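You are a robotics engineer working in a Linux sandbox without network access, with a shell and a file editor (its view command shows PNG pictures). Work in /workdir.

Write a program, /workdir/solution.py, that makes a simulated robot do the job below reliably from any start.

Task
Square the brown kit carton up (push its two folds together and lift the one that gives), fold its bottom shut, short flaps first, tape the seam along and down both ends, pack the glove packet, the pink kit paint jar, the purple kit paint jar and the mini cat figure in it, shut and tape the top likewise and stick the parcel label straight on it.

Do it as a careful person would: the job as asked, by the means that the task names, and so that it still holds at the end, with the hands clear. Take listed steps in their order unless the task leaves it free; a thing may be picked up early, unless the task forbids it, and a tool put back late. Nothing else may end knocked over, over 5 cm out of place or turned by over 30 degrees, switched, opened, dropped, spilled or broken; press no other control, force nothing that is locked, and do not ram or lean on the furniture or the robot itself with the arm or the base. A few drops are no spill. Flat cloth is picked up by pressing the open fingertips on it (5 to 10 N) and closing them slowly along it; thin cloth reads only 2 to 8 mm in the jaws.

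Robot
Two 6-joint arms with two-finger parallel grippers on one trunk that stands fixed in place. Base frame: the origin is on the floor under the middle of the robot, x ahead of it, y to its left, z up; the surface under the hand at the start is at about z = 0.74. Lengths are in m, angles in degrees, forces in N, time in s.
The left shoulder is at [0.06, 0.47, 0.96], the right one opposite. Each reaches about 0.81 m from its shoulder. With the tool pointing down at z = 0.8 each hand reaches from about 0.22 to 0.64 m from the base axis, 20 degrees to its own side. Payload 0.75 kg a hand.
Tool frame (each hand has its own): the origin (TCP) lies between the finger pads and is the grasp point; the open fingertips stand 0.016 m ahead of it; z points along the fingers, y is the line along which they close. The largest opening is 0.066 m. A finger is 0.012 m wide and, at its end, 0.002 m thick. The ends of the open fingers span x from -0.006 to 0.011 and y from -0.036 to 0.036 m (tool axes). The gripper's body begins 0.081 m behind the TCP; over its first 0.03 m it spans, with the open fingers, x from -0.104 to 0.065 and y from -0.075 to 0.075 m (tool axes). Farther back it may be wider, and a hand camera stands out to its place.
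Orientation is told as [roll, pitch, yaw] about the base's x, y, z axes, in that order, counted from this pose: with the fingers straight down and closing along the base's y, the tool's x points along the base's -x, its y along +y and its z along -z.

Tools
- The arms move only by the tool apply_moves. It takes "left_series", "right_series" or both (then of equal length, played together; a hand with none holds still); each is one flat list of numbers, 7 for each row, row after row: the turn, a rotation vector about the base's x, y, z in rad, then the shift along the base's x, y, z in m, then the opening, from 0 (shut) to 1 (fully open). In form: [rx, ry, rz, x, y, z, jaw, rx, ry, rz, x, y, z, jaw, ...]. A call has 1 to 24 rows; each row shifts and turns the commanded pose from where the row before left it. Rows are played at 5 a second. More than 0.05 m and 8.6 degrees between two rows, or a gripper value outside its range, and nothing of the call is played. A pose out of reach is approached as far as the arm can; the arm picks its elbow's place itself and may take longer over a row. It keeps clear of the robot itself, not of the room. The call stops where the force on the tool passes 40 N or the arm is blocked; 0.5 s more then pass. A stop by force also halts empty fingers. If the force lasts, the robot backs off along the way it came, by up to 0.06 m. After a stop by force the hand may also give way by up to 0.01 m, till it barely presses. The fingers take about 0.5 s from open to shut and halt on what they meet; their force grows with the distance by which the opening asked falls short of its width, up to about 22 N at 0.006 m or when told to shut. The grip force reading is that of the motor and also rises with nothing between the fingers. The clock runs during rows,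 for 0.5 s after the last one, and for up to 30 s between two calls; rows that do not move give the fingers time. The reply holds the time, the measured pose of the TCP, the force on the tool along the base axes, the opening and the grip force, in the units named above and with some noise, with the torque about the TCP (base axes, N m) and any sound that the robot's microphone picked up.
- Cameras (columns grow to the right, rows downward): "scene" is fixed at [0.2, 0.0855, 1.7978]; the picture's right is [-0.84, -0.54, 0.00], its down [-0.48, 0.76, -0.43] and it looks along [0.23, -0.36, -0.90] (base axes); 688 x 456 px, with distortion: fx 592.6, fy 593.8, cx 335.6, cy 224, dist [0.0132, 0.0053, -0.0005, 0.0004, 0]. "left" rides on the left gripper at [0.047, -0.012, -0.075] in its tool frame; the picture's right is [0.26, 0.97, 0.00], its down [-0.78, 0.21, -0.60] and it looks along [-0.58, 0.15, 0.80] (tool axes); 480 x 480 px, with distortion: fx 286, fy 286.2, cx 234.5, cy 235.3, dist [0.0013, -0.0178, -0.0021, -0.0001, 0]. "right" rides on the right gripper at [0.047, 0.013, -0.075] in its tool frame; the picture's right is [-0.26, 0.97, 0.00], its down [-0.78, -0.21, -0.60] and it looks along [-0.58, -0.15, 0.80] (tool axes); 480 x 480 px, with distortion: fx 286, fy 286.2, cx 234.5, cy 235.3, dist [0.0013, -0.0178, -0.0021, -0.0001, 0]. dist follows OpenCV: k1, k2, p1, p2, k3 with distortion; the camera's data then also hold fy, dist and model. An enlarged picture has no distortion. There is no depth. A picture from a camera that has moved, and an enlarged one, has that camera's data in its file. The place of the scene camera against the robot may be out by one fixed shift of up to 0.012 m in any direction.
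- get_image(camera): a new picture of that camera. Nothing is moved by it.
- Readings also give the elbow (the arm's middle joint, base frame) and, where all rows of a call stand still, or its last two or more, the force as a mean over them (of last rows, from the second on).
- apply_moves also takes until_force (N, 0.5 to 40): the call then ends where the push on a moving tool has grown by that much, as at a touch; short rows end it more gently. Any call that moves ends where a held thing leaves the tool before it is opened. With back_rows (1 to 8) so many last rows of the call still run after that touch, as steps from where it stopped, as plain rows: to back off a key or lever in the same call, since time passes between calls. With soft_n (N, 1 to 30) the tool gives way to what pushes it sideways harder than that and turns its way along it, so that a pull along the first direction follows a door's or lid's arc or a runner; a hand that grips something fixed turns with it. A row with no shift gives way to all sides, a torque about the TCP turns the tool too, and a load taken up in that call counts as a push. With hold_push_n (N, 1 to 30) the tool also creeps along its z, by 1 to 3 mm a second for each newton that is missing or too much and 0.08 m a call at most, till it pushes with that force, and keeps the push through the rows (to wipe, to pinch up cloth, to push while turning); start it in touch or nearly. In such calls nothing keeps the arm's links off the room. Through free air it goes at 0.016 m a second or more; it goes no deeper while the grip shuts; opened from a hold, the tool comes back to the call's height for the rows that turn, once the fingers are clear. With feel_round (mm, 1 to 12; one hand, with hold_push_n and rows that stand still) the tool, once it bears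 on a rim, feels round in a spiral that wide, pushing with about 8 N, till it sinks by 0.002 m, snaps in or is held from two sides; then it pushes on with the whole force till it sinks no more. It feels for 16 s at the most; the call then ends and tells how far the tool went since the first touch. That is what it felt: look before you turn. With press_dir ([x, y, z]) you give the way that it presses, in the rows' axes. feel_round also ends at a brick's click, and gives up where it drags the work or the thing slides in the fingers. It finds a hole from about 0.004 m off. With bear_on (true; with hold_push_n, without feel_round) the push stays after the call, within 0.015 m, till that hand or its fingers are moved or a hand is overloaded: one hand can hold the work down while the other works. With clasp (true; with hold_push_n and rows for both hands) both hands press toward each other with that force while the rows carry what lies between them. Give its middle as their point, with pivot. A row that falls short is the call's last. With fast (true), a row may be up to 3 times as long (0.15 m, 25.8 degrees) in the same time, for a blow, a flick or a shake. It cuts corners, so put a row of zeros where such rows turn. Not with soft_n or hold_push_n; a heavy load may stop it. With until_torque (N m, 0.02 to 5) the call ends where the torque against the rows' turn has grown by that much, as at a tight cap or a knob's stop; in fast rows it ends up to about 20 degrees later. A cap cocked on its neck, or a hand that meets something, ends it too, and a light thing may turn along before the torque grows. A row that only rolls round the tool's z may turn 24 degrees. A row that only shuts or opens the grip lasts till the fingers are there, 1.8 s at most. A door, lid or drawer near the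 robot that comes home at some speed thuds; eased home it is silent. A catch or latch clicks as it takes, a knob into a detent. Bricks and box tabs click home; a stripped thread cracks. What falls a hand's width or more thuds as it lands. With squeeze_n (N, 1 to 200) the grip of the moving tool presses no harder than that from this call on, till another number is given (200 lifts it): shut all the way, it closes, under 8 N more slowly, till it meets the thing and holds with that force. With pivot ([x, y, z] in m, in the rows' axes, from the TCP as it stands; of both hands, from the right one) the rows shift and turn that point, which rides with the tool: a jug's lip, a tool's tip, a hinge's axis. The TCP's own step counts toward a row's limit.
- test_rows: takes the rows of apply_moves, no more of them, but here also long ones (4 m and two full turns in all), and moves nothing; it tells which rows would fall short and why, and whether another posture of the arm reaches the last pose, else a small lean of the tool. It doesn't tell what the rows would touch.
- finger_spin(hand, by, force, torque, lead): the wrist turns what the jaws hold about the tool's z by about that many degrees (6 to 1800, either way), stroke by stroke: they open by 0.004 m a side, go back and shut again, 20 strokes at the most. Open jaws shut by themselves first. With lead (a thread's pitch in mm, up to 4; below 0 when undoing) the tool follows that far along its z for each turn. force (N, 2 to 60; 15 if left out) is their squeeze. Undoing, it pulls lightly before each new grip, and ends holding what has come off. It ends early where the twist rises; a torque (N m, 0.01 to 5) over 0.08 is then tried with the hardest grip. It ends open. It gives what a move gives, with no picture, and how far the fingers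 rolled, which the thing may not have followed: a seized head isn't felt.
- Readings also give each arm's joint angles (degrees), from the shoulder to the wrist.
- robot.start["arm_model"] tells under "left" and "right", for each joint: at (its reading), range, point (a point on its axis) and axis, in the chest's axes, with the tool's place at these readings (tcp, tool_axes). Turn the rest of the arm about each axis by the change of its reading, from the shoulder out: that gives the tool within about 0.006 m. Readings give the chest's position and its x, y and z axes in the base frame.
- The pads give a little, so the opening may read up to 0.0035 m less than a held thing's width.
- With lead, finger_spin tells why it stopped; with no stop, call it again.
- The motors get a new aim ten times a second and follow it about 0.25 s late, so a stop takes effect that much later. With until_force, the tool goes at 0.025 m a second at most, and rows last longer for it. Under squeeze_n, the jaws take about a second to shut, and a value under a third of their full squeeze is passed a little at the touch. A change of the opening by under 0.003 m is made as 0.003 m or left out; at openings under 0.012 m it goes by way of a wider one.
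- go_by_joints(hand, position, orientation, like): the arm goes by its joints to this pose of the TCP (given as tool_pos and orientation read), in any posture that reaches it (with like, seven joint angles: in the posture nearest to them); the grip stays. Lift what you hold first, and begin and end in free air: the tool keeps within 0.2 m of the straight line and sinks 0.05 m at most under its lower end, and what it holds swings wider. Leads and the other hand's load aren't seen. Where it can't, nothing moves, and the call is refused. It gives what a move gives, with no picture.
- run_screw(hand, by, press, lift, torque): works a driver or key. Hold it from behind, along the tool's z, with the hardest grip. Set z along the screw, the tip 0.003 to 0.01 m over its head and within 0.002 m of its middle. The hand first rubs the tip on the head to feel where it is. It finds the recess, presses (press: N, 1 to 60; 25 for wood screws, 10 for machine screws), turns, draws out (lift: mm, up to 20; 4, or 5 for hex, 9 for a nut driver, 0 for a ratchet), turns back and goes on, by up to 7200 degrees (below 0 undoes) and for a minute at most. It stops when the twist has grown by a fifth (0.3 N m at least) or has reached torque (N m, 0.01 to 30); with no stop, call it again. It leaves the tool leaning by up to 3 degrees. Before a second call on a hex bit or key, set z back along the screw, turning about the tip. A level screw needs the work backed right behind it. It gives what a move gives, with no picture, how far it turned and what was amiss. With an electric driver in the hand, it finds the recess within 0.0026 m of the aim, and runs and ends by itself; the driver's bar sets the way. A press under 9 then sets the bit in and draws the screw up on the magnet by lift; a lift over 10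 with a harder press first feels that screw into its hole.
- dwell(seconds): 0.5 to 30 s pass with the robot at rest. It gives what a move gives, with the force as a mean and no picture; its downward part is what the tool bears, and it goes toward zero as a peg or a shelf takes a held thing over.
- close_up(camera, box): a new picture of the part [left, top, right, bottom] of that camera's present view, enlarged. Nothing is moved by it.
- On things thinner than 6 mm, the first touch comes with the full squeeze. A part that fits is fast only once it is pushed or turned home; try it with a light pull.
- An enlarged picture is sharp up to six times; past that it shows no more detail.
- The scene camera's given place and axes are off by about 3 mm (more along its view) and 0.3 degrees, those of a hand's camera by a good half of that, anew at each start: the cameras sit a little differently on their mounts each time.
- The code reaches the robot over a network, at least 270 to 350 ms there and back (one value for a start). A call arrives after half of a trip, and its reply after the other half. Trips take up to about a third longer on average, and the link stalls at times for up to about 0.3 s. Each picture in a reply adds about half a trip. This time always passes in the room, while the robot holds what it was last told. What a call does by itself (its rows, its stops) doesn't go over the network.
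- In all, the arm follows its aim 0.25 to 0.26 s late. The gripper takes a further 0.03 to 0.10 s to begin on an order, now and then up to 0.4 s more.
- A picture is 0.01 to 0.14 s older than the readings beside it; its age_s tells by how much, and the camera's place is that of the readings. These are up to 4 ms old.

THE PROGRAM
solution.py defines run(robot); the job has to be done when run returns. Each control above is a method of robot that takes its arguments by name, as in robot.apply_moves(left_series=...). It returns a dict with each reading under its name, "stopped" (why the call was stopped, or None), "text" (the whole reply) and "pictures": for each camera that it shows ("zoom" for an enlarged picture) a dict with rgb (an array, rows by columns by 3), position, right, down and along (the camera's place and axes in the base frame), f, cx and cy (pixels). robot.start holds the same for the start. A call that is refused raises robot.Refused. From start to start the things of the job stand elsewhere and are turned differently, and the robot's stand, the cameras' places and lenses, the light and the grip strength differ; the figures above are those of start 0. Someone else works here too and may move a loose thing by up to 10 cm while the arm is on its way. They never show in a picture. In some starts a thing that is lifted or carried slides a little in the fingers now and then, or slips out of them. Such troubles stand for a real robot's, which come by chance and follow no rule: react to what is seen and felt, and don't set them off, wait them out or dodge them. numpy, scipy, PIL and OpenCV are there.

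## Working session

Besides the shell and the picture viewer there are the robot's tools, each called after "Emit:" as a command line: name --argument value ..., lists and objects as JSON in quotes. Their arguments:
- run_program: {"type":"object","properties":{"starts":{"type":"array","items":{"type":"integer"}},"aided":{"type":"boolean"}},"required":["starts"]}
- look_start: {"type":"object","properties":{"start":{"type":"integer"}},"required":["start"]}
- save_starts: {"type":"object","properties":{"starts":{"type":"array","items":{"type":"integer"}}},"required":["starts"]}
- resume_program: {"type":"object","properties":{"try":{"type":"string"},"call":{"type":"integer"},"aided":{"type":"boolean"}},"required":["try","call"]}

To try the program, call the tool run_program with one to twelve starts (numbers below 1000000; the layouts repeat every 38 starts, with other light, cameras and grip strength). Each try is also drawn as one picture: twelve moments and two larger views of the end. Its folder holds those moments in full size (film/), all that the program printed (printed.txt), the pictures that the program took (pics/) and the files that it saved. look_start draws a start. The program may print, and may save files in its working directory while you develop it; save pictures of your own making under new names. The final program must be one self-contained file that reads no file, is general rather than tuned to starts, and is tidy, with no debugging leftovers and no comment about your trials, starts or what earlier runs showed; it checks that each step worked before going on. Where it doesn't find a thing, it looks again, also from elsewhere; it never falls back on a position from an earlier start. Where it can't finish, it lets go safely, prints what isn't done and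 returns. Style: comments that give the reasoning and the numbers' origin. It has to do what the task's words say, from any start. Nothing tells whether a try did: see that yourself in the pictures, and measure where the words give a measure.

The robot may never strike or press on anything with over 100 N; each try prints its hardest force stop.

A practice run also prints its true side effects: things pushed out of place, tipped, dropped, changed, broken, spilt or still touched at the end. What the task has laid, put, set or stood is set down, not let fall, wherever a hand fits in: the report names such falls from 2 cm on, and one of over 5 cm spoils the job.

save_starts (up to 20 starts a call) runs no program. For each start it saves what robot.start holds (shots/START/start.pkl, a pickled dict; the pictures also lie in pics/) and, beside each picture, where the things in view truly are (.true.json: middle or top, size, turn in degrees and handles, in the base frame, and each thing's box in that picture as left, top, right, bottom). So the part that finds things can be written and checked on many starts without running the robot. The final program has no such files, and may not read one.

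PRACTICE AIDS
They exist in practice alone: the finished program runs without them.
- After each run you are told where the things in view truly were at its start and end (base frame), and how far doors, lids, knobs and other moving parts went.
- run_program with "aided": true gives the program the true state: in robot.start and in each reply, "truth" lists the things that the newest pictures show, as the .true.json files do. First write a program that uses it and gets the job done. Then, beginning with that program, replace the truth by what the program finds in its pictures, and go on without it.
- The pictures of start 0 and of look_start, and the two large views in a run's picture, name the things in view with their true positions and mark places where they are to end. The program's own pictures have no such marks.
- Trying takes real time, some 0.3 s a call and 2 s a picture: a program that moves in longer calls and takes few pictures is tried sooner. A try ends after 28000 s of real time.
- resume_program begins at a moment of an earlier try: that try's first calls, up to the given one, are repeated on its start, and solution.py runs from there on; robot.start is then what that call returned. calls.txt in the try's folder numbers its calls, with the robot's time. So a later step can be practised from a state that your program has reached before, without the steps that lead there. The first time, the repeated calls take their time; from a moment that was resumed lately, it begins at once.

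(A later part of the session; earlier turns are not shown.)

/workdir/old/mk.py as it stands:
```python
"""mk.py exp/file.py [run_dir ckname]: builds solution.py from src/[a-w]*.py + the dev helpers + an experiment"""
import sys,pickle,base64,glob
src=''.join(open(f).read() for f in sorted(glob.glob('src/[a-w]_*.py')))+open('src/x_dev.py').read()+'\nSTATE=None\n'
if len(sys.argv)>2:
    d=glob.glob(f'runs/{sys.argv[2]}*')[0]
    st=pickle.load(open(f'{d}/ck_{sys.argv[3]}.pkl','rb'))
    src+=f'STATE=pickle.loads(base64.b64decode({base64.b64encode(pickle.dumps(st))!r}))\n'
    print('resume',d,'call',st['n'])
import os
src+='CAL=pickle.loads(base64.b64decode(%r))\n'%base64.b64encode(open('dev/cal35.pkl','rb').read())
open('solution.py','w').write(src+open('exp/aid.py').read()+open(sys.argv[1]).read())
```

```bash
cd /workdir; cat src/g_fold.py src/x_dev.py; cat exp/f3.py; cat dev/mk.py
```

```text
# ---------------------------------------------------------------- folding
# A crease springs back by up to 58 degrees. A short flap therefore stays shut only if it has
# been pressed far into the carton; the long ones can't be, and are held until they are taped.

LONG = {'left': 'left', 'right': 'right'}  # which hand takes which flap
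SHORT = {'left': 'near', 'right': 'far'}


class Folder(Eyes):
    def pinch(self, side, name, later=(), leans=(0, 12, -12, 24, -24, 34, -34, 44, -44)):
        """Takes a flap from above, in a way that allows the carton these later poses."""
        hinge = self.box.hinge(name, self.box.flaps[name])

        def path(lean, tilt, sign):
            T = hinge @ fingers((0, BOARD / 2, 0.044), -Z + tan(lean) * X - tan(tilt) * Y, sign * Y)
            return [shifted(T, 0.05 * hinge[:3, 2]), T] + [K @ inv(self.box.frame) @ T for K in later]

        # The carton moves with the hand, so only the first two poses have to keep clear of it.
        options = [way for way in product(leans, (0, 12), (1, -1))
                   if self.rate(side, [path(*way)], self.things(), beside=[HOME[OTHER[side]]])[0] > 0.004]
        above, T = path(*self.best(side, lambda *way: path(*way)[:2], options, self.around([name]), 0.04))[:2]
        self.travel(side, above, self.around(), 0.04)
        self.settle(side)
        self.move({side: T}, speed=0.08)
        self.grip(side, 0, rest=2, squeeze_n=200)

    def let_go(self, *sides):
        self.play({}, jaws=dict.fromkeys(sides, 0.04), rest=1)
        self.back_off(*sides, by=0.055)

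    def drag(self, sides, stations):
        """Slides the carton through these poses by the flaps that are pinched."""
        frames = [self.box.frame] + list(stations)
        frames = [between(A, B, k / 3) for A, B in zip(frames, frames[1:]) for k in range(1, 4)]
        holds = {side: inv(self.box.frame) @ self.arms[side].goal for side in sides}
        self.move({side: [K @ hold for K in frames] for side, hold in holds.items()}, speed=0.07, turn=25)
        self.box.frame = frames[-1]

    def slide(self, spots, goal):
        """Slides the carton to the goal under fingertips that press on these spots of its top.
        Only their ends grip well, so they lean by 18 degrees at the most."""
        frames = [between(self.box.frame, goal, k / 4) for k in range(5)]
        middle, paths = np.mean(list(spots.values()), 0), {}
        for side, spot in spots.items():
            outward = unit((spot - at(inv(frames[2]), SHOULDER[side])) * vec(1, 1, 0))
            holds = [fingers(spot, outward * sin(lean) - Z * cos(lean), rot(Z, turn) @ X)
                     for lean in (0, 10, 18) for turn in range(0, 360, 30)]
            # The hand is widest toward its -x, which is kept away from the other hand.
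            holds = [(hold,) for hold in holds if hold[:3, 0] @ (middle - spot) >= 0]
            hold, = self.best(side, lambda hold: [shifted(K @ hold, 0.03 * Z) for K in frames[::2]], holds, self.around())
            paths[side] = [K @ hold for K in frames]
        for side, path in paths.items():
            self.travel(side, shifted(path[0], 0.03 * Z), self.around(), 0)
        self.move({side: shifted(path[0], 0.006 * Z) for side, path in paths.items()})
        self.settle(*spots)
        self.lower(spots, 4.5, 0.03)
        paths = {side: [shifted(T, Z * (self.arms[side].goal - path[0])[2, 3]) for T in path[1:]] for side, path in paths.items()}
        self.move(paths, speed=0.05, turn=20)
        self.move({side: shifted(path[-1], -self.arms[side].lag * vec(1, 1, 0)) for side, path in paths.items()}, speed=0.05)
        self.move({side: shifted(path[-1], 0.045 * Z) for side, path in paths.items()}, speed=0.08)
        self.box.frame = goal

    def shift_box(self, stations):
        """With a short flap in either hand the carton follows exactly, also when it is full."""
        for side, name in SHORT.items():
            self.pinch(side, name, stations)
        self.drag(HANDS, stations)
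        self.let_go(*HANDS)
        self.find_box()

    def bend(self, flaps, angles, radius, leans, along=0 * X, inside=False, leeway=0.0):
        """Turns flaps through these angles with shut fingers and holds them till the creases set.

        A fingertip doesn't slide on the board, so it follows the arc of one point of the flap.
        leans gives how far the finger leans outward at the first and at the last angle."""
        axes, paths, starts = self.box.frame[:3, :3], {}, {}
        for side, name in flaps.items():
            out = SIDES[name][0]

            def poses(more, aside, turn, beside, some=angles[::3] + angles[-1:]):
                path = []
                for angle in some:
                    share = np.clip((angle - angles[0]) / (angles[-1] - angles[0]) * 1.4 - 0.4, 0, 1)
                    lean = leans[0] + more + share * (leans[1] - leans[0] - more)
                    tip = self.box.on_flap(name, angle, radius, np.cross(out, Z) @ along + leeway * np.tanh(beside), -BOARD * inside)
                    down = Z + out * tan(lean) + np.cross(out, Z) * tan(aside)
                    path.append(fingers(tip, -axes @ down, axes @ rot(Z, turn) @ X))
                return path

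            def clear(*way):
                # Where the flap hangs outward, the finger comes from beside its free edge.
                hang = 0 if inside else (FLAP - radius) * sin(max(-angles[0], 0)) * 1.6
                normal = self.box.hinge(name, max(angles[0], 0))[:3, 1]
                return shifted(poses(*way, angles[:1])[0], normal * (-0.025 if inside else 0.03 + hang))

            options = product((0, 10), (0, 15, -15, 30, -30, 40, -40), range(0, 360, 45), [0])
            way = self.best(side, lambda *way: [clear(*way)] + poses(*way), options,
                            self.around(flaps.values()), 0, paths.get('left'), (0, 4, 10, 0.3))
            paths[side], starts[side] = poses(*way, angles), clear(*way)
        for side in flaps:
            self.travel(side, starts[side], self.around(), 0)
        self.settle(*flaps)
        self.trace(paths)
        self.call('dwell', seconds=8)
        rest = np.sign(angles[-1]) * (abs(angles[-1]) - 17) / 1.445  # measured on these creases
        back = [k for k in range(len(angles) - 1) if abs(angles[k] - angles[-1]) < 80][::-2]
        self.move({side: [path[k] for k in back] for side, path in paths.items()}, speed=0.08)
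        self.back_off(*flaps, by=0.02)
        self.box.flaps.update(dict.fromkeys(flaps.values(), rest))

    def fold_short(self, side, name, last=157, along=0 * X):
        # The finger leans outward to clear the upright flap's edge, and ends upright inside.
        first = min(self.box.flaps[name] - 5, 60)
        angles = [angle for angle in (0, 15, 30, 42, 54, 64, 72, 80, 88, 100, 115, 130, 142, last) if angle > first - 8]
        self.bend({side: name}, angles, 0.046, (15, -8), along, leeway=0.03 - 0.6 * norm(along))

    def pin(self, spots, leans, turns, without, beside=None):
        """Presses the carton on the table with the left fingertip at one of these spots."""
        def place(spot, lean, aside, turn, rise):
            return self.box.frame @ fingers(spot + rise * Z, -(Z - Y * tan(lean) + X * tan(aside)), rot(Z, turn) @ X)

        options = product(spots, leans, (0, 20, 35), turns)
        way = self.best('left', lambda *way: [place(*way, 0.03), place(*way, 0.012)], options, self.around(without), 0, beside)
        self.travel('left', place(*way, 0.03), self.around(), 0)
        self.settle('left')
        self.move({'left': place(*way, -0.018)}, speed=0.05)

    def fold_long(self):
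        """Both hands push against each other, so the carton stays where it is."""
        first = min(self.box.flaps['left'], self.box.flaps['right'], 0)
        self.bend(LONG, tuple(np.linspace(first, 90, int((90 - first) / 14) + 2)), 0.055, (25 - first / 3, 30), 0.03 * X)

    def splay(self):
        """The hand is wider than the carton, so the long flaps have to hang outward."""
        self.bend(LONG, (0, -20, -40, -60, -80, -98), 0.06, (15, 20), inside=True)


import pickle,warnings,base64,itertools,zlib,sys,traceback
TOPCLASS=[c for c in list(globals().values()) if isinstance(c,type) and issubclass(c,Body)][-1]
warnings.simplefilter('ignore')
V=vec; P=itertools.product
def r3(v,n=3): return np.round(np.asarray(v,float),n).tolist() if n else np.round(v).astype(int).tolist()
def mm(v): return r3(np.asarray(v)*1e3,0)
def log(*a):
    with open('log.txt','a') as f: print(*a,file=f)
def freeze(o):
    n=type(o).__name__
    if n=='View': return ('@',n,dict(K=o.K,given=o.given,T=o.T,free=np.ones(o.free.shape,np.uint8),side=None))
    if n in ('Arm','Tube','Box'): return ('@',n,freeze(o.__dict__))
    return {k:freeze(v) for k,v in o.items()} if isinstance(o,dict) else o
def thaw(o):
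    if isinstance(o,tuple) and len(o)==3 and isinstance(o[0],str) and o[0]=='@':
        n=object.__new__(globals()[o[1]]); n.__dict__.update(thaw(o[2])); return n
    return {k:thaw(v) for k,v in o.items()} if isinstance(o,dict) else o
def true_tube(T):
    """T: name -> truth entry. The flat frame (6 dof) and the angle."""
    g=lambda k:T.get('brown kit carton '+k); W=[g(w+' wall')['now'] if w!='back' else 180-g('back wall')['now'] for w in ('left','right','back') if g(w+' wall')]
    if not W: return None
    a=np.mean(W); u=V(cos(a),0,sin(a)); n=V(-sin(a),0,cos(a)); M={'front':V(0.11,0,BOARD),'back':V(0.11,0,BOARD)+0.15*u,'left':V(0,0,BOARD)+0.075*u,'right':V(0.22,0,BOARD)+0.075*u}
    O={'back':Z,'left':n,'right':-n}; A=[];B=[]
    for w,p in M.items():
        h=0.051 if w in ('front','back') else 0.047
        for end,s in (('top',1),('bottom',-1)):
            t=g(f'{w} {end} flap')
            if t: A.append(p+s*h*Y); B.append(t['pivot'])
        t=g(w+' wall')
        if t: A.append(p+O[w]*BOARD/2); B.append(t['centre'])
    if 'brown kit carton' in T: A.append(M['front']-Z*BOARD/2); B.append(T['brown kit carton']['centre'])
    if len(A)<4: return None
    A,B=np.array(A),np.array(B); R=Rotation.align_vectors(B-B.mean(0),A-A.mean(0))[0].as_matrix()
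    return Tube(pose(B.mean(0)-R@A.mean(0),R),a)
def true_box(T,like,gauge):
    t=true_tube(T)
    if t is None: return None
    t.frame=gauge@t.frame
    if isinstance(like,Tube): return t
    b=t.as_box(); end='bottom'
    if b.frame[2,2]<0: b.frame=b.frame@pose((0,0,-HEIGHT),rot(Y,180)); b.skew=-b.skew; end='top'
    if b.frame[:3,0]@like.frame[:3,0]<0: b.frame=b.frame@pose(R=rot(Z,180))
    b.flaps=dict(like.flaps); b.seen=[]
    for w in ('front','back','left','right'):
        f=T.get(f'brown kit carton {w} {end} flap')
        if f: k=min(SIDES,key=lambda k:norm(b.hinge(k,0)[:3,3]-at(gauge,f['pivot']))); b.flaps[k]=f['now']; b.seen.append(k)
    return b
def show(b):
    if b is None: return 'none'
    K=b.frame; s=f"{mm(K[:3,3])} h{heading(K[:3,0]):.1f}"+(f" tilt{np.degrees(np.arccos(min(K[2,2],1))):.0f}" if K[2,2]<0.9995 else '')
    return s+(f" a{b.angle:.1f}" if isinstance(b,Tube) else f" sk{b.skew:.1f} "+' '.join(f"{k[0]}{v:.0f}{'' if k in getattr(b,'seen',SIDES) else '?'}" for k,v in b.flaps.items()))
class Bot(TOPCLASS):
    cheat=True; verbose=False
    def __init__(s,robot,states=()):
        st=[x for x in states if abs(x['t']-robot.start['t'])<0.02] or ([min(states,key=lambda x:np.abs(x['arms']['left'][2]['q']-np.delete(robot.start['left_joint angles'],2)).sum())] if states and robot.start['t']>0 else [])
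        if st:
            s.__dict__.update(thaw(st[0])); s.robot=robot; s.left,s.right=s.arms['left'],s.arms['right']; log('resumed',s.n,s.done)
        else:
            s.n=0; s.t=0; s.truth={}; s.now={}; s.gauge=np.eye(4); s.done=[]; s.tag=''; TOPCLASS.__init__(s,robot); s.note(robot.start)
    def ck(s,name):
        pickle.dump(freeze({k:v for k,v in s.__dict__.items() if k not in ('robot','left','right','last')}),open(f'ck_{name}.pkl','wb')); open('cks.txt','a').write(f'{name} {s.n} {s.t:.0f}\n')
    def note(s,r):
        if r.get('truth') and r.get('pictures'):
            s.now={}
            for t in r['truth']: s.now[t['name']+('2' if t['name'] in s.now else '')]=t
            s.truth.update(s.now)
        elif r.get('truth'):
            s.now={}
            for t in r['truth']: s.now[t['name']+('2' if t['name'] in s.now else '')]=t
    def call(s,name,**k):
        r=TOPCLASS.call(s,name,**k); s.n+=1; s.t=r.get('t',s.t); s.note(r); s.last=r
        extra=[l for l in r['text'].split('\n') if l and not l.startswith(('left_','right_','chest','t:','taken')) and 'joints allow' not in l and 'of its own' not in l and 'so far' not in l and ('heard' not in l or 'thud' in l) and l!=r['stopped']]
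        if extra or r['stopped']: log(s.n,'!!',re.sub(r'stopped in|: the force on the tool passed its limit|\(the readings.*stop\)|; the commanded pose.*|hand|, approached as far as the arm can','',f"{r['stopped'] or ''} {extra or ''}"),s.where())
        for c,p in (r.get('pictures') or {}).items():
            p=dict(p,rgb=cv2.imencode('.png',np.asarray(p['rgb'],np.uint8))[1])
            pickle.dump(dict(pic=p,cam=k.get('camera'),state=freeze({k:v for k,v in s.__dict__.items() if k in ('arms','box','places','gauge','front','left_edge','overhead_fix','mounts','mount_fix')}),truth=r.get('truth'),tag=s.where()),open(f'shot_{s.n:04d}.pkl','wb'))
        return r
    def where(s):
        return '>'.join(dict.fromkeys(f.name for f in traceback.extract_stack() if hasattr(TOPCLASS,f.name) and f.name not in ('call','play','move','swing','look','look_down','find_box','best')))
    def tb(s): return true_box(s.now,s.box,s.gauge)
    def say(s,tag='',hands=HANDS):
        log(s.n,tag,*[f"{h[0].upper()}{mm(s.arms[h].lag)}w{s.arms[h].width*1e3:.1f}" for h in hands],show(s.tb()))
    def rate(s,*a,**k): s.found=TOPCLASS.rate(s,*a,**k); return s.found
    def best(s,side,make,*a,**k):
        o=TOPCLASS.best(s,side,make,*a,**k); s.rate(side,[make(*o)],*a[1:4])
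        if s.verbose or s.found[0]<0.006: log(s.n,'best',s.where(),side,[r3(x,2) if np.ndim(x)<2 else '.' for x in o],mm(s.found[0]))
        return o
    def trace(s,*a,**k):
        s.tr=True; r=TOPCLASS.trace(s,*a,**k); s.tr=False; return r
    def move(s,*a,**k):
        r=TOPCLASS.move(s,*a,**k)
        if getattr(s,'tr',0) and s.verbose: s.say()
        return r
    def survey(s):
        TOPCLASS.survey(s); s.call('get_image',camera='scene'); t=true_tube(s.now)
        if t: s.gauge=s.box.frame@inv(standing(*t.frame[:2,3],TABLE,heading(t.frame[:3,0])))
        log('flat',show(s.box),'gauge',mm(at(s.gauge,(0.4,-0.1,TABLE))-V(0.4,-0.1,TABLE)),f'{heading(s.gauge[:3,0]):.1f} edges {s.front:.3f} {s.left_edge:.3f}',*[f'{n[:4]}{s.off(n)}' for n in s.places if n!=LEAFLET])
    def true_place(s,name,like=None):
        like=s.places[name] if like is None else like
        key={PACKET:'glove packet',CAT:'mini cat figure',FEEDER:'parcel label',GUN:'red tape gun'}.get(name,'jar')
        L=[s.gauge@pose(t['centre'],rot(Z,t['yaw']))@pose((0.0365,0.009,0) if name==GUN else (0,0,0)) for k,t in s.now.items() if key in k and 'centre' in t]
        return min(L,key=lambda K:norm((K-like)[:3,3])) if L else None
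    def off(s,name):
        K=s.true_place(name)
        return '?' if K is None else mm((s.places[name]-K)[:2,3])+([] if 'jar' in name else [round(wrap(heading(s.places[name][:3,0])-heading(K[:3,0]),180))])
    def check_place(s,side,name):
        r=TOPCLASS.check_place(s,side,name); (r is None or s.verbose) and log(s.n,'check',name[:4],None if r is None else 'ok',s.off(name)); return r
    def find_again(s,name):
        TOPCLASS.find_again(s,name); log(s.n,'AGAIN',name,mm(s.places[name][:3,3]),s.off(name))
    def carry(s,side,name,plan):
        r=TOPCLASS.carry(s,side,name,plan); (not r or s.verbose) and log(s.n,'carry',side,name[:4],r,mm(plan[2][:3,3]),'lean',round(np.degrees(np.arccos(min(1,-plan[0][2,2]))))); return r
    def find_box(s,*a,**k):
        if not s.cheat: r=TOPCLASS.find_box(s,*a,**k); log(s.n,s.where(),'saw',show(s.box),'| true',show(s.tb())); return r
        s.go_home(*HANDS); K=s.box.frame; s.look_down(at(K,(0.15,0,0.03)) if isinstance(s.box,Tube) else K[:3,3],0.27 if isinstance(s.box,Tube) else 0.22); t=s.tb(); log(s.n,s.where(),show(t),'' if t is None else f'd{mm((t.frame-K)[:2,3])},{wrap(heading(t.frame[:3,0])-heading(K[:3,0])):.0f}')
        if t: t.frame=standing(*t.frame[:2,3],K[2,3],heading(t.frame[:3,0])); t.__dict__.pop('seen',0); s.box=t
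    def pin_ledge(s,w,h): r=TOPCLASS.pin_ledge(s,w,h); log(s.n,'pin',*w,f'h{h*1e3:.1f} miss {r*1e3:.1f} e{s.err*1e3:.0f}',mm(s.left.lag)); return r
    def feel_table(s,*a): s.err=TOPCLASS.feel_table(s,*a); return s.err
    def pinch(s,side,name,*a,**k):
        r=TOPCLASS.pinch(s,side,name,*a,**k)
        if not 0.0015<s.arms[side].width<0.005: log(s.n,'PINCH',side,name,s.arms[side].width)
        return r
    def roll(s,face,along,slope,off):
        r=TOPCLASS.roll(s,face,along,slope,off); k='FSN'[[face is f for f in (FAR_END,SEAM,NEAR_END)].index(True)]
        s.tag+=(' '+k if off>0.015 else '')+''.join(f" {'' if x=='rip' else x}{along*1e3:.0f}" for x in r); return r
    def tape(s):
        s.tag=''
        try: TOPCLASS.tape(s)
        finally: log(s.n,'tape',s.tag)
    def seal_bottom(s): s.seal()
    def seal_top(s): s.seal()
    def inbox(s):
        log(s.n,'in box',[(k[:5],mm(at(inv(s.box.frame)@s.gauge,V(*t['centre']))),round(wrap(t['yaw']-heading(s.box.frame[:3,0]),180)),t['tilt']) for k,t in s.now.items() if ('jar' in k or 'cat' in k or 'glove' in k) and 'centre' in t])
    def steps(s,*names):
        for n in names:
            if n in s.done: continue
            try: getattr(s,n)()
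            except Exception as e: log('TROUBLE' if isinstance(e,Trouble) else 'ERROR',n,repr(e),'>'.join(f'{f.name}' for f in traceback.extract_tb(e.__traceback__)[1:]),'' if isinstance(e,Trouble) else traceback.extract_tb(e.__traceback__)[-1].line); s.call('get_image',camera='scene'); return False
            s.done.append(n); s.ck(n)
        return True
ALL='survey clear_table square_up shut_bottom seal_bottom flip fill shut_top seal_top take_label stick_label'.split()
def run(robot):
    b=Bot(robot,STATES); b.steps(*ALL)
"""mk.py exp/file.py [run_dir ckname]...: builds solution.py from src/[a-w]*.py + the dev helpers + an experiment"""
import sys,pickle,base64,glob,zlib
src=''.join(open(f).read() for f in sorted(glob.glob('src/[a-x]_*.py'))); S=[]
for run,ck in zip(sys.argv[2::2],sys.argv[3::2]):
    for d in sorted(glob.glob(f'runs/{run}')+glob.glob(f'runs/{run}_*')):
        for f in glob.glob(f'{d}/ck_{ck}.pkl'):
            S.append(pickle.load(open(f,'rb'))); print('resume',d,'call',S[-1]['n'])
src+=f'STATES=pickle.loads(zlib.decompress(base64.b64decode({base64.b64encode(zlib.compress(pickle.dumps(S)))!r})))\n'
open('solution.py','w').write(src+open(sys.argv[1]).read())
```

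```bash
cd /workdir; cat src/c_vision.py src/e_eyes.py
```

```text
# ---------------------------------------------------------------- cameras


def nudge(p, about=np.zeros(3)):
    """A small correction: a shift p[:3] in mm and a turn p[3:] in degrees about a point."""
    R = spin(p[3:])
    return pose(p[:3] / 1000 + about - R @ about, R)


def camera_pose(picture):
    axes = np.column_stack([picture[name] for name in ('right', 'down', 'along')])
    return pose(picture['position'], Rotation.from_matrix(axes).as_matrix())


class View:
    """A picture freed of distortion, with the camera's pose as the robot gave it."""

    def __init__(self, picture):
        f = picture['f']
        self.K = np.array([[f, 0, picture['cx']], [0, picture.get('fy', f), picture['cy']], [0, 0, 1]])
        rgb = np.asarray(picture['rgb'], np.float32)
        if picture.get('dist') is not None:
            rgb = cv2.undistort(rgb, self.K, np.array(picture['dist'], float))
        self.rgb = rgb
        self.given = self.T = camera_pose(picture)
        self.side = self.q = None  # the hand that carries the camera, and its arm's joint angles
        self.free = np.ones(rgb.shape[:2], np.float32)  # 0 where the robot hides the room
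        self.colours = self.light = self.scale = None
        self.tints = {}

    def pixels(self, points, T=None):
        local = at(inv(self.T if T is None else T), points)
        return (local[..., :2] / np.maximum(local[..., 2:], 0.005)) * np.diag(self.K)[:2] + self.K[:2, 2]

    def rays(self, pixels):
        xy = (np.asarray(pixels, float) - self.K[:2, 2]) / np.diag(self.K)[:2]
        return np.concatenate([xy, np.ones(xy.shape[:-1] + (1,))], -1) @ self.T[:3, :3].T

    def on_level(self, pixels, z):
        rays = self.rays(pixels)
        return self.T[:3, 3] + rays * ((z - self.T[2, 3]) / rays[..., 2:])

    def hide(self, points, margin=6):
        """Marks the convex hull of these points as hidden."""
        hull = cv2.convexHull(np.clip(self.pixels(points), -3000, 3000).astype(np.int32))
        cv2.fillConvexPoly(self.free, hull, 0)
        cv2.polylines(self.free, [hull], True, 0, 2 * margin)

    def hide_balls(self, points, radius):
        depths = at(inv(self.T), points)[:, 2]
        for pixel, depth in zip(np.clip(self.pixels(points), -3000, 3000).astype(int).tolist(), depths):
            if depth > radius + 0.01:
                cv2.circle(self.free, pixel, int(self.K[0, 0] * radius / depth) + 1, 0, -1)

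    def look_up(self, image, points):
        """The image's values at these points, and how well each is seen, from 0 to 1."""
        pixels = self.pixels(points)
        return sample(image, pixels), sample(self.free, pixels)

    def balance(self):
        """Gives the colours as logarithms, relative to the grey table: brightness, red against
        green and blue against green. That takes out each camera's exposure and colour cast."""
        logs = np.log(cv2.GaussianBlur(self.rgb, (0, 0), 0.7) + 6) @ np.float32([[1 / 3, 1, 0], [1 / 3, -1, -1], [1 / 3, 0, 1]])
        values, seen = self.look_up(logs, grid(TABLE)[24:-24:2, :-48:2])
        values = values[seen > 0.99] if (seen > 0.99).sum() > 50 else logs.reshape(-1, 3)
        grey = values[(np.abs(values[:, 1] - 0.02) < 0.16) & (np.abs(values[:, 2] + 0.06) < 0.16) & (values[:, 0] > 3.9)]
        self.colours = logs - np.median(grey if len(grey) > 20 else values, 0)
        self.light = self.colours[..., 0].copy()
        self.scale = self.K[0, 0] / max(self.T[2, 3] - TABLE, 0.15) / 1.2  # pixels to a metre, roughly


def grid(z):
    """Points 4 mm apart on a level over the table, as far as the hands reach."""
    x, y = np.meshgrid(np.arange(0.152, 0.82, 0.004), np.arange(-0.84, 0.58, 0.004), indexing='ij')
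    return np.stack([x, y, np.full_like(x, z)], -1)


def sample(image, pixels):
    """The image's values at pixels given as a table; 0 beyond its border."""
    pixels = np.asarray(pixels, np.float32)
    return cv2.remap(image, pixels[..., 0], pixels[..., 1], cv2.INTER_LINEAR)


def finger_points(width):
    """The corners of each finger in the tool's frame: a thin triangle, 12 mm wide at its end."""
    return [np.array([[x, sign * (width / 2 + y), z] for z, xs, ys in ((0.016, (-0.006, 0.008), (0, 0.003)),
                                                                       (-0.06, (-0.024, 0.024), (0, 0.022)))
                      for x in xs for y in ys]) for sign in (-1, 1)]


def edge_points(edges, step=0.008):
    """Points along edges (from, to), each with a second point that gives the edge's direction."""
    rows = []
    for a, b in edges:
        a, b = np.asarray(a, float), np.asarray(b, float)
        count = max(2, int(norm(b - a) / step))
        rows += [(p, p + 0.002 * unit(b - a)) for p in a + np.outer((np.arange(count) + 0.5) / count, b - a)]
    return np.array(rows)


def find_steps(view, image, points, reach, least):
    """Looks across each edge, within reach pixels, for where the image falls most steeply.

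    Seen from the camera, an edge runs with its bright side on the left. Gives which points had
    such a step, the pixels where it lies and the edges' normals in the picture."""
    here, ahead = view.pixels(points[:, 0]), view.pixels(points[:, 1])
    along = (ahead - here) / np.maximum(np.linalg.norm(ahead - here, axis=1, keepdims=True), 1e-9)
    normal = np.column_stack([-along[:, 1], along[:, 0]])
    offsets = np.arange(-reach - 2, reach + 2.1, 0.5)
    line = here[:, None] + offsets[None, :, None] * normal[:, None]
    profile = np.mean([sample(image, line + k * along[:, None]) for k in (-1.5, 0, 1.5)], 0)
    profile = ndimage.gaussian_filter1d(profile, 1.5, axis=1)
    free = ndimage.minimum_filter1d(sample(view.free, line), 9, axis=1)[:, 3:-3] > 0.99
    fall = np.where(free, profile[:, :-6] - profile[:, 6:], 0)
    best = np.argmax(fall[:, 1:-1] * (1 - 0.3 * (offsets[4:-4] / reach) ** 2), axis=1) + 1
    a, b, c = (fall[np.arange(len(best)), best + k] for k in (-1, 0, 1))
    found = (b > least) & (b >= a) & (b >= c) & (a > 0) & (c > 0) & free[:, free.shape[1] // 2]
    offset = offsets[3:-3][best] + 0.25 * (a - c) / np.minimum(a - 2 * b + c, -1e-9)
    return found, here + offset[:, None] * normal, normal


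# Hue (the angle of blue against red, both taken against green), its tolerance, and the
# strength from which it counts in full; measured on the things themselves.
HUES = {'brown': (-55, 22, 0.27), 'pink': (28, 14, 0.35), 'purple': (61, 14, 0.35), 'blue': (145, 22, 0.45),
        'red': (-3, 12, 0.6), 'orange': (-56, 18, 0.75)}


def tint(view, name):
    """How much each pixel is of that colour, from 0 to 1."""
    if name not in view.tints:
        light, red, blue = np.moveaxis(view.colours, -1, 0)
        strength = np.hypot(red, blue)
        if name in ('light', 'white'):
            image = np.clip(0.6 + light if name == 'light' else light / 0.25, 0, 1) * np.clip(2 - strength / 0.2, 0, 1)
        elif name == 'relief':  # grey with shading, as opposed to the even table
            slope = np.hypot(*np.gradient(cv2.GaussianBlur(light, (0, 0), view.scale / 2000))) * view.scale / 1000
            image = cv2.GaussianBlur(np.clip(slope / 0.03 - 0.3, 0, 1) * (strength < 0.16) * view.free, (0, 0), view.scale / 200)
        else:
            hue, tolerance, full = HUES[name]
            off = wrap(np.degrees(np.arctan2(blue, red)) - hue) / tolerance
            image = np.clip((strength / full - 0.2) / 0.8, 0, 1) * np.exp(-off ** 4) * np.clip((light + 1.6) / 0.5, 0, 1)
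        view.tints[name] = image.astype(np.float32)
    return view.tints[name]


# A pattern is a list of level patches: (colour, weight, points in the thing's frame).


def rectangle(x0, x1, y0, y1, z, step=0.003):
    xs, ys = (a + (b - a) * (np.arange(n) + 0.5) / n
              for a, b, n in ((a, b, int((b - a) / step) + 1) for a, b in ((x0, x1), (y0, y1))))
    return np.array([(x, y, z) for x in xs for y in ys])


def border(x0, x1, y0, y1, z, width, step=0.003):
    """A band round a rectangle, or within its edge if the width is negative."""
    grow, shrink = max(width, 0), max(-width, 0)
    a0, a1, b0, b1 = x0 - grow, x1 + grow, y0 - grow, y1 + grow
    x0, x1, y0, y1 = x0 + shrink, x1 - shrink, y0 + shrink, y1 - shrink
    return np.vstack([rectangle(*part, z, step) for part in
                      ((a0, x0, b0, b1), (x1, a1, b0, b1), (x0, x1, b0, y0), (x0, x1, y1, b1))])


def ring(inner, outer, z, step=0.0015):
    points = rectangle(-outer, outer, -outer, outer, z, step)
    radius = np.hypot(points[:, 0], points[:, 1])
    return points[(radius >= inner) & (radius < outer)]


def likeness(views, pattern, T):
    """How well the pictures show the pattern at T, up to about 1, and what share of it they see."""
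    total, least = 0, 1
    for colour, weight, points in pattern:
        looks = np.array([view.look_up(tint(view, colour), at(T, points)[None]) for view in views])[:, :, 0]
        seen = looks[:, 1].sum(0)
        total += weight * (looks[:, 0] * looks[:, 1]).sum() / (seen.sum() + 0.02 * len(points))
        least = min(least, np.minimum(seen, 1).mean())
    return total, least


def climb(score, steps, rounds=5):
    """The best offsets near 0 for a score, by trying steps that are halved in each round."""
    p, best = np.zeros(len(steps)), score(np.zeros(len(steps)))
    for step in np.outer(0.5 ** np.arange(rounds), steps):
        for _ in range(8):
            before = best
            for change in np.vstack([np.diag(step), -np.diag(step)]):
                trial = score(p + change)
                if trial > best:
                    p, best = p + change, trial
            if best == before:
                break
    return p


def slid(T, p):
    """T moved on the table by p[:2] and turned about its own upright axis by p[2]."""
    return pose(T[:3, 3] + vec(p[0], p[1], 0), rot(Z, p[2]) @ T[:3, :3])


def refine(score, T, turn, rounds=5):
    return slid(T, climb(lambda p: score(slid(T, p)), (0.004, 0.004, turn), rounds))


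def plan(views, colour, z):
    """That colour's share at each point of the grid, over all the views that see the point."""
    points = grid(z)
    looks = np.array([view.look_up(tint(view, colour), points) for view in views])
    return ((looks[:, 0] * looks[:, 1]).sum(0) / (looks[:, 1].sum(0) + 0.3)).astype(np.float32)


def search(views, pattern, height, yaws, allowed):
    """The pose, among the allowed points of the grid, at which the pattern shows best. Paint
    splashes and prints fall apart here, since the views agree only at a patch's true height."""
    plans = [plan(views, colour, height + points[0, 2]) for colour, _, points in pattern]
    best = -np.inf, None
    for yaw in yaws:
        score = 0
        for shares, (_, weight, points) in zip(plans, pattern):
            cells = np.round((points @ rot(Z, yaw).T)[:, :2] / 0.004).astype(int)
            half = np.abs(cells).max()
            kernel = np.zeros((2 * half + 1,) * 2, np.float32)
            np.add.at(kernel, tuple((cells + half).T), weight / len(points))
            score = score + cv2.filter2D(shares, -1, kernel, borderType=cv2.BORDER_CONSTANT)
        score = np.where(allowed, score, -9)
        if score.max() > best[0]:
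            best = score.max(), pose(grid(height).reshape(-1, 3)[score.argmax()], rot(Z, yaw))
    return best[1]


def draw_figure(balls, points, sight):
    """A white figure made of ellipsoids (middle, half axes), as seen along lines through these
    points: its brightness against the table under light from above, and where it is."""
    local, way = (points[..., None, :] - balls[:, 0]) / balls[:, 1], sight / balls[:, 1]
    a, b, c = (way ** 2).sum(1), (local * way).sum(-1), (local ** 2).sum(-1) - 1
    root = b * b - a * c
    near = np.where(root > 0, (np.sqrt(np.abs(root)) - b) / a, -9)
    first = near.argmax(-1)
    hit = points + near.max(-1)[..., None] * sight
    normal = (hit - balls[first, 0]) / balls[first, 1] ** 2
    foot = (balls[:, 0, 2] - balls[:, 1, 2]).min()
    ground = points + sight * ((foot - points[..., 2:]) / sight[2])
    shadow = np.exp(-(ground[..., :2] ** 2).sum(-1) / 0.025 ** 2)
    inside = near.max(-1) > -9
    light = 0.2 * normal[..., 2] / np.linalg.norm(normal, axis=-1) + 6 * hit[..., 2] - 0.2  # fitted to close-ups
    return np.where(inside, light, -0.6 * shadow).astype(np.float32), inside


def detail(image):
    return cv2.GaussianBlur(image, (0, 0), 0.7) - cv2.GaussianBlur(image, (0, 0), 2.5)


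def match_figure(views, balls, middle, yaws, span=0.016):
    """The pose near that middle at which a drawing of the figure correlates best with the views."""
    step, half = 0.00125, 40
    reach = half + int(span / step)
    x, y = np.mgrid[-reach:reach + 1, -reach:reach + 1] * step
    level = np.stack([x, y, 0 * x], -1)
    core = level[reach - half:reach + half + 1, reach - half:reach + half + 1]
    scores, total = np.zeros((len(yaws), *np.subtract(x.shape, 2 * half))), 0.15
    for view in views:
        sight = view.T[:3, 3] - middle
        light, free = view.look_up(view.light, middle + level)
        if unit(sight)[2] < 0.6 or free[reach - 24:reach + 25, reach - 24:reach + 25].mean() < 0.8:
            continue
        weight = min(view.K[0, 0] / norm(sight) / 1000, 1.5) ** 2
        total += weight
        light = detail(light)
        for k, yaw in enumerate(yaws):
            drawing, inside = draw_figure(balls, core @ rot(Z, yaw), unit(sight) @ rot(Z, yaw))
            drawing = detail(drawing)
            mask = cv2.dilate(inside.astype(np.float32), np.ones((3, 3)), iterations=4)
            add = lambda image, kernel: cv2.matchTemplate(image * free, kernel * mask, cv2.TM_CCORR)
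            floor = 0.0003 * mask.sum()  # the pictures' grain
            scores[k] += weight * add(light, drawing) / np.sqrt((add(light ** 2, 1) + floor) * (add(1, drawing ** 2) + floor))
    k, i, j = np.unravel_index(scores.argmax(), scores.shape)
    return scores.max() / total, pose(middle + level[i + half, j + half], rot(Z, yaws[k]))


# ---------------------------------------------------------------- finding things

PACKET, PINK, PURPLE, CAT = 'glove packet', 'pink jar', 'purple jar', 'cat figure'
FEEDER, GUN, LEAFLET = 'label feeder', 'tape gun', 'leaflet'
SIZES = {PACKET: (0.09, 0.048, 0.026), PINK: (0.048, 0.048, 0.05), PURPLE: (0.048, 0.048, 0.05), CAT: (0.048, 0.031, 0.077),
         FEEDER: (0.12, 0.145, 0.077), GUN: (0.31, 0.13, 0.06), LEAFLET: (0.1, 0.43, 0.29)}
# Where these boxes lie in their things' frames, if not at the origin. The leaflet leans back.
MIDDLES = {FEEDER: pose((0, 0.014, -0.0375)), GUN: pose((-0.035, -0.009, 0)), LEAFLET: pose((0.087, 0, 0.125), rot(Y, 15))}
JAR = [(1, ring(0, 0.0158, 0.025)), (-0.8, ring(0.0162, 0.022, 0.025))]
# For each thing: the height of its frame, the turns to try, and its pattern, measured in close-ups.
# The feeder's frame is that of the label, which juts out toward -y. The gun's is its roll's,
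# and the leaflet's is in the middle of its foot.
LOOKS = {
    PINK: (0.025, [0], [('pink', *patch) for patch in JAR]),
    PURPLE: (0.025, [0], [('purple', *patch) for patch in JAR]),
    PACKET: (0.013, range(0, 360, 10), [('blue', 0.8, border(-0.045, 0.045, 0, 0.024, 0.013, -0.004, 0.002)),
                                        ('blue', -0.6, border(-0.045, 0.045, -0.024, 0, 0.013, -0.004, 0.002)),
                                        ('light', 0.5, border(-0.045, 0.045, -0.024, 0, 0.013, -0.004, 0.002)),
                                        ('light', -0.5, border(-0.045, 0.045, -0.024, 0, 0.013, 0.004, 0.002))]),
    FEEDER: (0.075, range(0, 360, 6), [('light', 1, border(-0.038, 0.038, -0.057, 0.057, 0, -0.005, 0.0025)),
                                       ('light', -0.7, border(-0.038, 0.038, -0.057, 0.057, 0, 0.005, 0.0025)),
                                       ('light', -0.3, rectangle(-0.055, 0.055, 0.06, 0.08, 0, 0.005))]),
    GUN: (0.029, range(0, 360, 5), [('red', 0.4, ring(0.026, 0.037, 0.025, 0.003)), ('orange', 0.3, ring(0.039, 0.05, 0.025, 0.003)),
                                    ('red', 0.4, rectangle(-0.185, -0.07, -0.034, -0.015, 0)),
                                    ('red', -0.2, rectangle(-0.185, -0.07, -0.054, -0.036, 0)),
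                                    ('red', -0.2, rectangle(-0.185, -0.07, -0.013, 0.005, 0))]),
    LEAFLET: (0, range(-20, 21, 2), [('white', 1, rectangle(0.002, 0.014, -0.21, 0.21, 0.003, 0.006)),
                                     ('white', -1, rectangle(-0.014, -0.002, -0.21, 0.21, 0, 0.006))])}
# The cat is as grey as the table and shows only by its shape, here in mm: head, body, muzzle,
# ears, arms and legs.
CAT_PARTS = np.array([[(0, 1.5, 19), (17.5, 14.7, 12.5)], [(0, 2.5, -9), (13.5, 12.5, 18.5)], [(0, -11, 14), (6, 5, 5)]]
                     + [[(sign * x, 1.5, z), half] for sign in (-1, 1) for x, z, half in (
                         (12.5, 34, (6, 3, 9)), (18.5, -10.5, (6, 5, 10)), (8, -27, (5, 9, 11.5)))]) / 1000
# The scores from which a match is believed, about midway between true and false ones.
SURE = {PINK: 0.5, PURPLE: 0.5, PACKET: 0.33, FEEDER: 0.4, GUN: 0.33, CAT: 0.28, LEAFLET: 0.2}
# Each hand looks from these places (x, y, height) at these spots on the table, with its wrist
# rolled by so much. They differ in all the joints, so that each joint's error shows.
SURVEY = {'left': [((0.27, 0.27, 1.10), (0.42, 0.28), 0), ((0.36, 0.27, 1.09), (0.54, 0.14), 60),
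                   ((0.45, 0.17, 1.04), (0.47, -0.12), 60), ((0.42, 0.07, 1.08), (0.52, -0.12), 120),
                   ((0.30, 0.03, 1.02), (0.42, -0.22), -120), ((0.26, 0.12, 1.08), (0.42, -0.04), 0)],
          'right': [((0.30, -0.52, 1.09), (0.47, -0.60), 0), ((0.44, -0.46, 1.06), (0.46, -0.62), 120),
                    ((0.47, -0.42, 1.05), (0.45, -0.20), 60), ((0.42, -0.14, 1.07), (0.52, 0.0), -120),
                    ((0.29, -0.12, 1.05), (0.45, -0.25), 120), ((0.27, -0.33, 1.10), (0.44, -0.22), 0)]}


def box_points(size):
    x, y, z = np.asarray(size) / 2
    return solid((-z, -x, x, -y, y), (z, -x, x, -y, y), 0.012)


def standing(x, y, z, yaw):
    return pose((x, y, z), rot(Z, yaw))


class Eyes(Body):
    def __init__(self, robot):
        super().__init__(robot)
        self.box = None
        self.places = {}  # the frames of the loose things on the table
        self.confirmed = self.front = self.left_edge = None
        self.overhead = View(robot.start['pictures']['scene'])
        self.overhead_fix = np.eye(4)
        self.mounts = {side: inv(arm.read_pose) @ camera_pose(robot.start['pictures'][side])
                       for side, arm in self.arms.items()}
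        self.mount_fix = dict.fromkeys(HANDS, np.eye(4))

    def things(self, without=()):
        return [(frame @ MIDDLES.get(name, np.eye(4)), SIZES[name]) for name, frame in self.places.items() if name not in without]

    def around(self, without=()):
        """The things on the table and the carton as boxes, less the named things and flaps."""
        return self.things(without) + (self.box.parts(without) if self.box else [])

    def aim_camera(self, side, eye, target, roll):
        """The tool's pose for a look at the target, which is kept above the fingers in the picture."""
        along = unit(np.subtract(target, eye))
        outward = unit((np.asarray(eye) - SHOULDER[side]) * vec(1, 1, 0))
        right = unit(np.cross(rot(along, roll) @ (outward + Z), along))
        axes = rot(right, -16) @ np.column_stack([right, np.cross(along, right), along])
        return pose(eye, axes) @ inv(self.mounts[side])

    def view(self, picture, side=None):
        """A picture with its camera's corrected pose, and with the robot masked out."""
        view = View(picture)
        if side:
            q = ik(side, view.given @ inv(self.mounts[side]))
            view.side, view.q = side, self.arms[side].q if q is None else q
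        self.place_camera(view)
        for arm in self.arms.values():
            if arm.side == side:
                for finger in finger_points(arm.width):
                    view.hide(at(arm.true_pose(view.q), finger), 8)
            else:
                view.hide_balls(at(arm.tcp, hand_points(arm.side, arm.width)[::3]), 0.016)
                view.hide_balls(np.vstack([link_points(arm.side, arm.q + arm.zero), SHOULDER[arm.side] - 0.06 * Z]), 0.055)
        view.balance()
        return view

    def place_camera(self, view):
        side = view.side
        view.T = (self.arms[side].true_pose(view.q) @ self.mounts[side] @ self.mount_fix[side] if side
                  else self.overhead_fix @ view.given)

    def look(self, camera):
        return self.view(self.call('get_image', camera=camera)['pictures'][camera], camera if camera in HANDS else None)

    def look_down(self, middle, radius):
        """An enlarged part of the scene camera's picture."""
        half = self.overhead.K[0, 0] * radius / norm(middle - self.overhead.T[:3, 3]) * vec(1.3, 1)
        corners = np.clip(self.overhead.pixels(middle) + [-half, half], 0, np.subtract(self.overhead.free.shape[::-1], 1))
        return self.view(self.call('close_up', camera='scene', box=corners.astype(int).ravel().tolist())['pictures']['zoom'])

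    def go_home(self, *sides):
        for side in sides:
            if norm(self.arms[side].goal - HOME[side]) > 0.001:
                self.travel(side, HOME[side], self.around())

    def look_round(self, side, stations):
        """Views from those of these stations that the hand has room for."""
        views = []
        for eye, target, roll in stations:
            T = self.aim_camera(side, eye, (*target, TABLE), roll)
            if self.rate(side, [[T]], self.around(), OPENING)[0] > 0.012:
                self.travel(side, T, self.around(), OPENING)
                views.append(self.look(side))
        self.go_home(side)
        return views

    def look_everywhere(self):
        views = [self.look('scene'), self.look_down(vec(0.45, -0.23, TABLE), 0.25), self.look_down(vec(0.45, 0.17, 0.77), 0.22)]
        return views + [view for side in HANDS for view in self.look_round(side, SURVEY[side])]

    def find_edges(self, views):
        """The table's front and left edges: where the plan of it gets darker along its whole length."""
        light, points = plan(views, 'light', TABLE), grid(TABLE)
        xs, ys = points[:, 0, 0], points[0, :, 1]
        rise = np.median((np.roll(light, -1, 0) - np.roll(light, 1, 0))[:, (ys > -0.7) & (ys < 0.3)], 1)
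        fall = np.median((np.roll(light, 1, 1) - np.roll(light, -1, 1))[(xs > 0.35) & (xs < 0.7)], 0)
        self.front = xs[np.argmax(rise * (xs > 0.16) * (xs < 0.33))]
        self.left_edge = ys[np.argmax(fall * (ys > 0.3) * (ys < 0.56))]

    def match(self, name, views, near=vec(0.45, 0, 0), radius=1.0, decoys=()):
        """The score and the frame of a thing's best match within that distance from a point."""
        points = grid(TABLE + 0.03)
        away = lambda point: np.linalg.norm((points - point)[..., :2], axis=-1)
        x, y = points[..., 0], points[..., 1]
        allowed = (away(near) < radius) & (x > self.front + 0.02) & (y < self.left_edge - 0.015)
        allowed &= x > 0.58 if name == LEAFLET else x < 0.7
        for decoy in decoys:
            allowed &= away(decoy) > 0.03
        if name != CAT:
            height, yaws, pattern = LOOKS[name]
            score = lambda T: likeness(views, pattern, T)[0]
            frame = refine(score, search(views, pattern, TABLE + height, yaws, allowed), 3 * (len(yaws) > 1))
            return score(frame), frame
        # Drawing the cat is slow, so it is only tried where something grey stands up from the table.
        for T, size in self.around([CAT]):
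            allowed &= (np.abs(at(inv(T), points)) - np.divide(size, 2))[..., :2].max(-1) > 0.008
        relief = (np.prod([plan(views, 'relief', TABLE + z) for z in (0.03, 0.045, 0.06)], 0) ** (1 / 3) + 1e-6) * allowed
        peaks = np.argwhere((relief == ndimage.maximum_filter(relief, 9)) & allowed)
        spots = [(points[i, j], relief[i, j] / relief.max()) for i, j in peaks] if radius > 0.03 else [(near, 1)]
        matches = [(0, pose(near))]
        for spot, share in sorted(spots, key=lambda spot: -spot[1])[:4]:
            score, frame = match_figure(views, CAT_PARTS, vec(*spot[:2], TABLE + SIZES[CAT][2] / 2), range(0, 360, 15), 0.02)
            matches.append((score * (1 + share) / 2, frame))
        return max(matches, key=lambda match: match[0])

    def survey(self):
        """Finds everything, and with it the errors of the arms and cameras."""
        for side in HANDS + HANDS:  # one hand may be in the other's way at first
            if norm(self.arms[side].goal[:3, 3] - HOME[side][:3, 3]) > 0.001:
                self.jump(side, ik(side, HOME[side]))
        for _ in range(3):
            views = self.look_everywhere()
            # Only the scene camera is well placed as yet, so its wide picture counts four times.
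            flat = search(views[:1] * 3 + views, FLAT, TABLE, range(-150, -29, 5), grid(0)[..., 0] < 0.66)
            if self.calibrate(views[1:], flat):
                break
        else:
            raise Trouble('the flat carton is not to be seen')
        self.place_camera(views[0])
        self.find_edges(views)
        for name in (LEAFLET, FEEDER, GUN, PINK, PURPLE, PACKET, CAT):
            score, self.places[name] = self.match(name, views)
            if score < SURE[name]:
                self.find_again(name)

    def look_closer(self, name, near):
        side = min(HANDS, key=lambda side: norm(near - SHOULDER[side]))
        back = unit((SHOULDER[side] - near) * vec(1, 1, 0))
        far = max(0.07, norm(near - SHOULDER[side]) - 0.58)
        eyes = [(near + out * rot(Z, aside) @ back, aside) for out in (far, far + 0.09) for aside in (-45, 45)]
        views = [self.look_down(near, 0.15)] + self.look_round(side, [((*eye[:2], 1.05), near[:2], roll) for eye, roll in eyes])
        return self.match(name, views, near, 0.14)

    def find_again(self, name):
        """Looks for a thing from several sides near its last place, and then all over the table."""
        self.go_home(*HANDS)
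        matches, views = [self.look_closer(name, self.places[name][:3, 3])], []
        while matches[-1][0] < SURE[name] and len(matches) < 4:
            views = views or self.look_everywhere()
            guess = self.match(name, views, decoys=[frame[:3, 3] for _, frame in matches])[1]
            matches.append(self.look_closer(name, guess[:3, 3]))
        score, self.places[name] = max(matches, key=lambda match: match[0])
        if score < 0.6 * SURE[name]:
            raise Trouble(f'the {name} is not to be seen')

    def check_place(self, side, name):
        """Looks at a thing from just over it. Gives the move from its supposed place to its true
        one, or None if the hand had to go and look for it."""
        old = self.places[name]
        score, frame = self.match(name, [self.look(side)], old[:3, 3], 0.02)
        if score >= SURE[name]:
            self.places[name] = slid(old, (*(frame - old)[:2, 3], wrap(heading(frame[:3, 0]) - heading(old[:3, 0]), 180)))
        elif old is not self.confirmed:
            self.find_again(name)
            if norm((self.places[name] - old)[:2, 3]) < 0.01:  # it is there, but shows badly from above
                self.confirmed = self.places[name]
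            return None
        return self.places[name] @ inv(old)

    def calibrate(self, views, first):
        """Fits the errors of the arms and cameras, so that all views agree on the flat carton's
        edges. The spreads are those that the robot's description gives, in degrees and mm."""
        arm_spread = [0.7, 0.4, 0.4, 2.5, 1.5, 2.5] + [3] * 3 + [0.15] * 3 + [1.5] * 3 + [0.2] * 3
        spread = vec(30, 30, 10, *[8] * 3, *[0.3] * 3, *arm_spread * 2)
        edges, self.box = flat_edges(), Tube(first)

        def adopt(p):
            self.box.frame = slid(first, p[:3] * (0.001, 0.001, 1))
            self.overhead_fix = nudge(p[3:9], self.overhead.given[:3, 3])
            for (side, arm), (zero, base, mount) in zip(self.arms.items(), p[9:].reshape(2, 3, 6)):
                arm.zero, arm.base, self.mount_fix[side] = zero, nudge(base, SHOULDER[side]), nudge(mount)
            for view in views:
                self.place_camera(view)

        def misses(p):
            adopt(p)
            points = at(self.box.frame, edges[:, 0])
            return [((view.pixels(points[found]) - pixels[found]) * normals[found]).sum(1)
                    for view, (found, pixels, normals) in zip(views, steps)]

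        def costs(p):
            # Edges that were mistaken for others weigh little; neighbours share their errors.
            miss, scale = np.concatenate(misses(p)), reach / 5
            return np.r_[np.sign(miss) * scale * np.sqrt(np.log1p((miss / scale) ** 2)) / 2, p / spread]

        p = np.zeros(len(spread))
        images = [tint(view, 'brown') * np.exp(np.minimum(view.colours[..., 0], 0)) for view in views]
        for reach in (40, 25, 12, 5, 3):
            adopt(p)
            steps = [find_steps(view, image, at(self.box.frame, edges), reach, 0.15) for view, image in zip(views, images)]
            p = least_squares(costs, p, x_scale=spread, max_nfev=6).x
        good = [(view.side, (np.abs(miss) < 1).sum()) for view, miss in zip(views, misses(p))]
        return all(sum(count for other, count in good if other == side) > 100 for side in HANDS)
```

```bash
cd /workdir; ls runs/085_start1 runs/085_start1/film; cat runs/085_start1/log.txt; tail -60 runs/085_start1/calls.txt | cut -c1-120
```

```text
runs/085_start1:
calls.txt
film
film.png
log.txt
pics
printed.txt
shot_0265.pkl
shot_0320.pkl
solution.py

runs/085_start1/film:
00_194s.png
01_221s.png
02_246s.png
03_277s.png
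04_308s.png
05_347s.png
06_366s.png
07_408s.png
08_452s.png
09_503s.png
10_559s.png
11_582s.png
resumed 247 ['survey', 'clear_table', 'square_up', 'shut_bottom']
247 best seal>fold_long>bend left [0.0, -36.0, -20.0, -0.6] 4
247 best seal>fold_long>bend right [0.0, -40.0, 270.0, 0.0] 4
265 seal [389, -132, 917] h138.2 sk2.6 n90 f95 l52 r53 d[4, 7],3
319 tape  F F F F F 5 F F snap-41 0 17 F 10
TROUBLE seal_bottom Trouble('the tape does not stick to the end of the carton') seal_bottom>seal>tape>tape>tape_up 
261 489.3 s apply_moves
262 490.3 s apply_moves
263 493.4 s apply_moves
264 496.3 s apply_moves
265 496.6 s close_up
266 500.5 s apply_moves
267 503.1 s apply_moves
268 504.6 s apply_moves
269 506.4 s apply_moves
270 509.1 s apply_moves
271 511.9 s apply_moves
272 513.0 s apply_moves
273 514.7 s apply_moves
274 516.3 s apply_moves
275 517.6 s apply_moves
276 518.8 s apply_moves
277 520.1 s apply_moves
278 525.9 s apply_moves
279 528.1 s apply_moves
280 529.1 s apply_moves
281 530.1 s apply_moves
282 531.5 s apply_moves
283 533.3 s apply_moves
284 534.4 s apply_moves
285 535.4 s apply_moves
286 536.4 s apply_moves
287 537.5 s apply_moves
288 538.5 s apply_moves
289 540.4 s apply_moves
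290 542.1 s apply_moves
291 543.9 s apply_moves
292 545.0 s apply_moves
293 546.2 s apply_moves
294 547.3 s apply_moves
295 548.3 s apply_moves
296 549.5 s apply_moves
297 550.6 s apply_moves
298 552.5 s apply_moves
299 554.3 s apply_moves
300 556.3 s apply_moves
301 557.6 s apply_moves
302 558.9 s apply_moves
303 560.0 s apply_moves
304 561.0 s apply_moves
305 562.0 s apply_moves
306 563.0 s apply_moves
307 564.0 s apply_moves
308 566.1 s apply_moves
309 568.1 s apply_moves
310 570.2 s apply_moves
311 571.5 s apply_moves
312 572.8 s apply_moves
313 573.9 s apply_moves
314 574.9 s apply_moves
315 575.9 s apply_moves
316 577.0 s apply_moves
317 578.0 s apply_moves
318 579.0 s apply_moves
319 581.1 s apply_moves
320 581.4 s get_image
```

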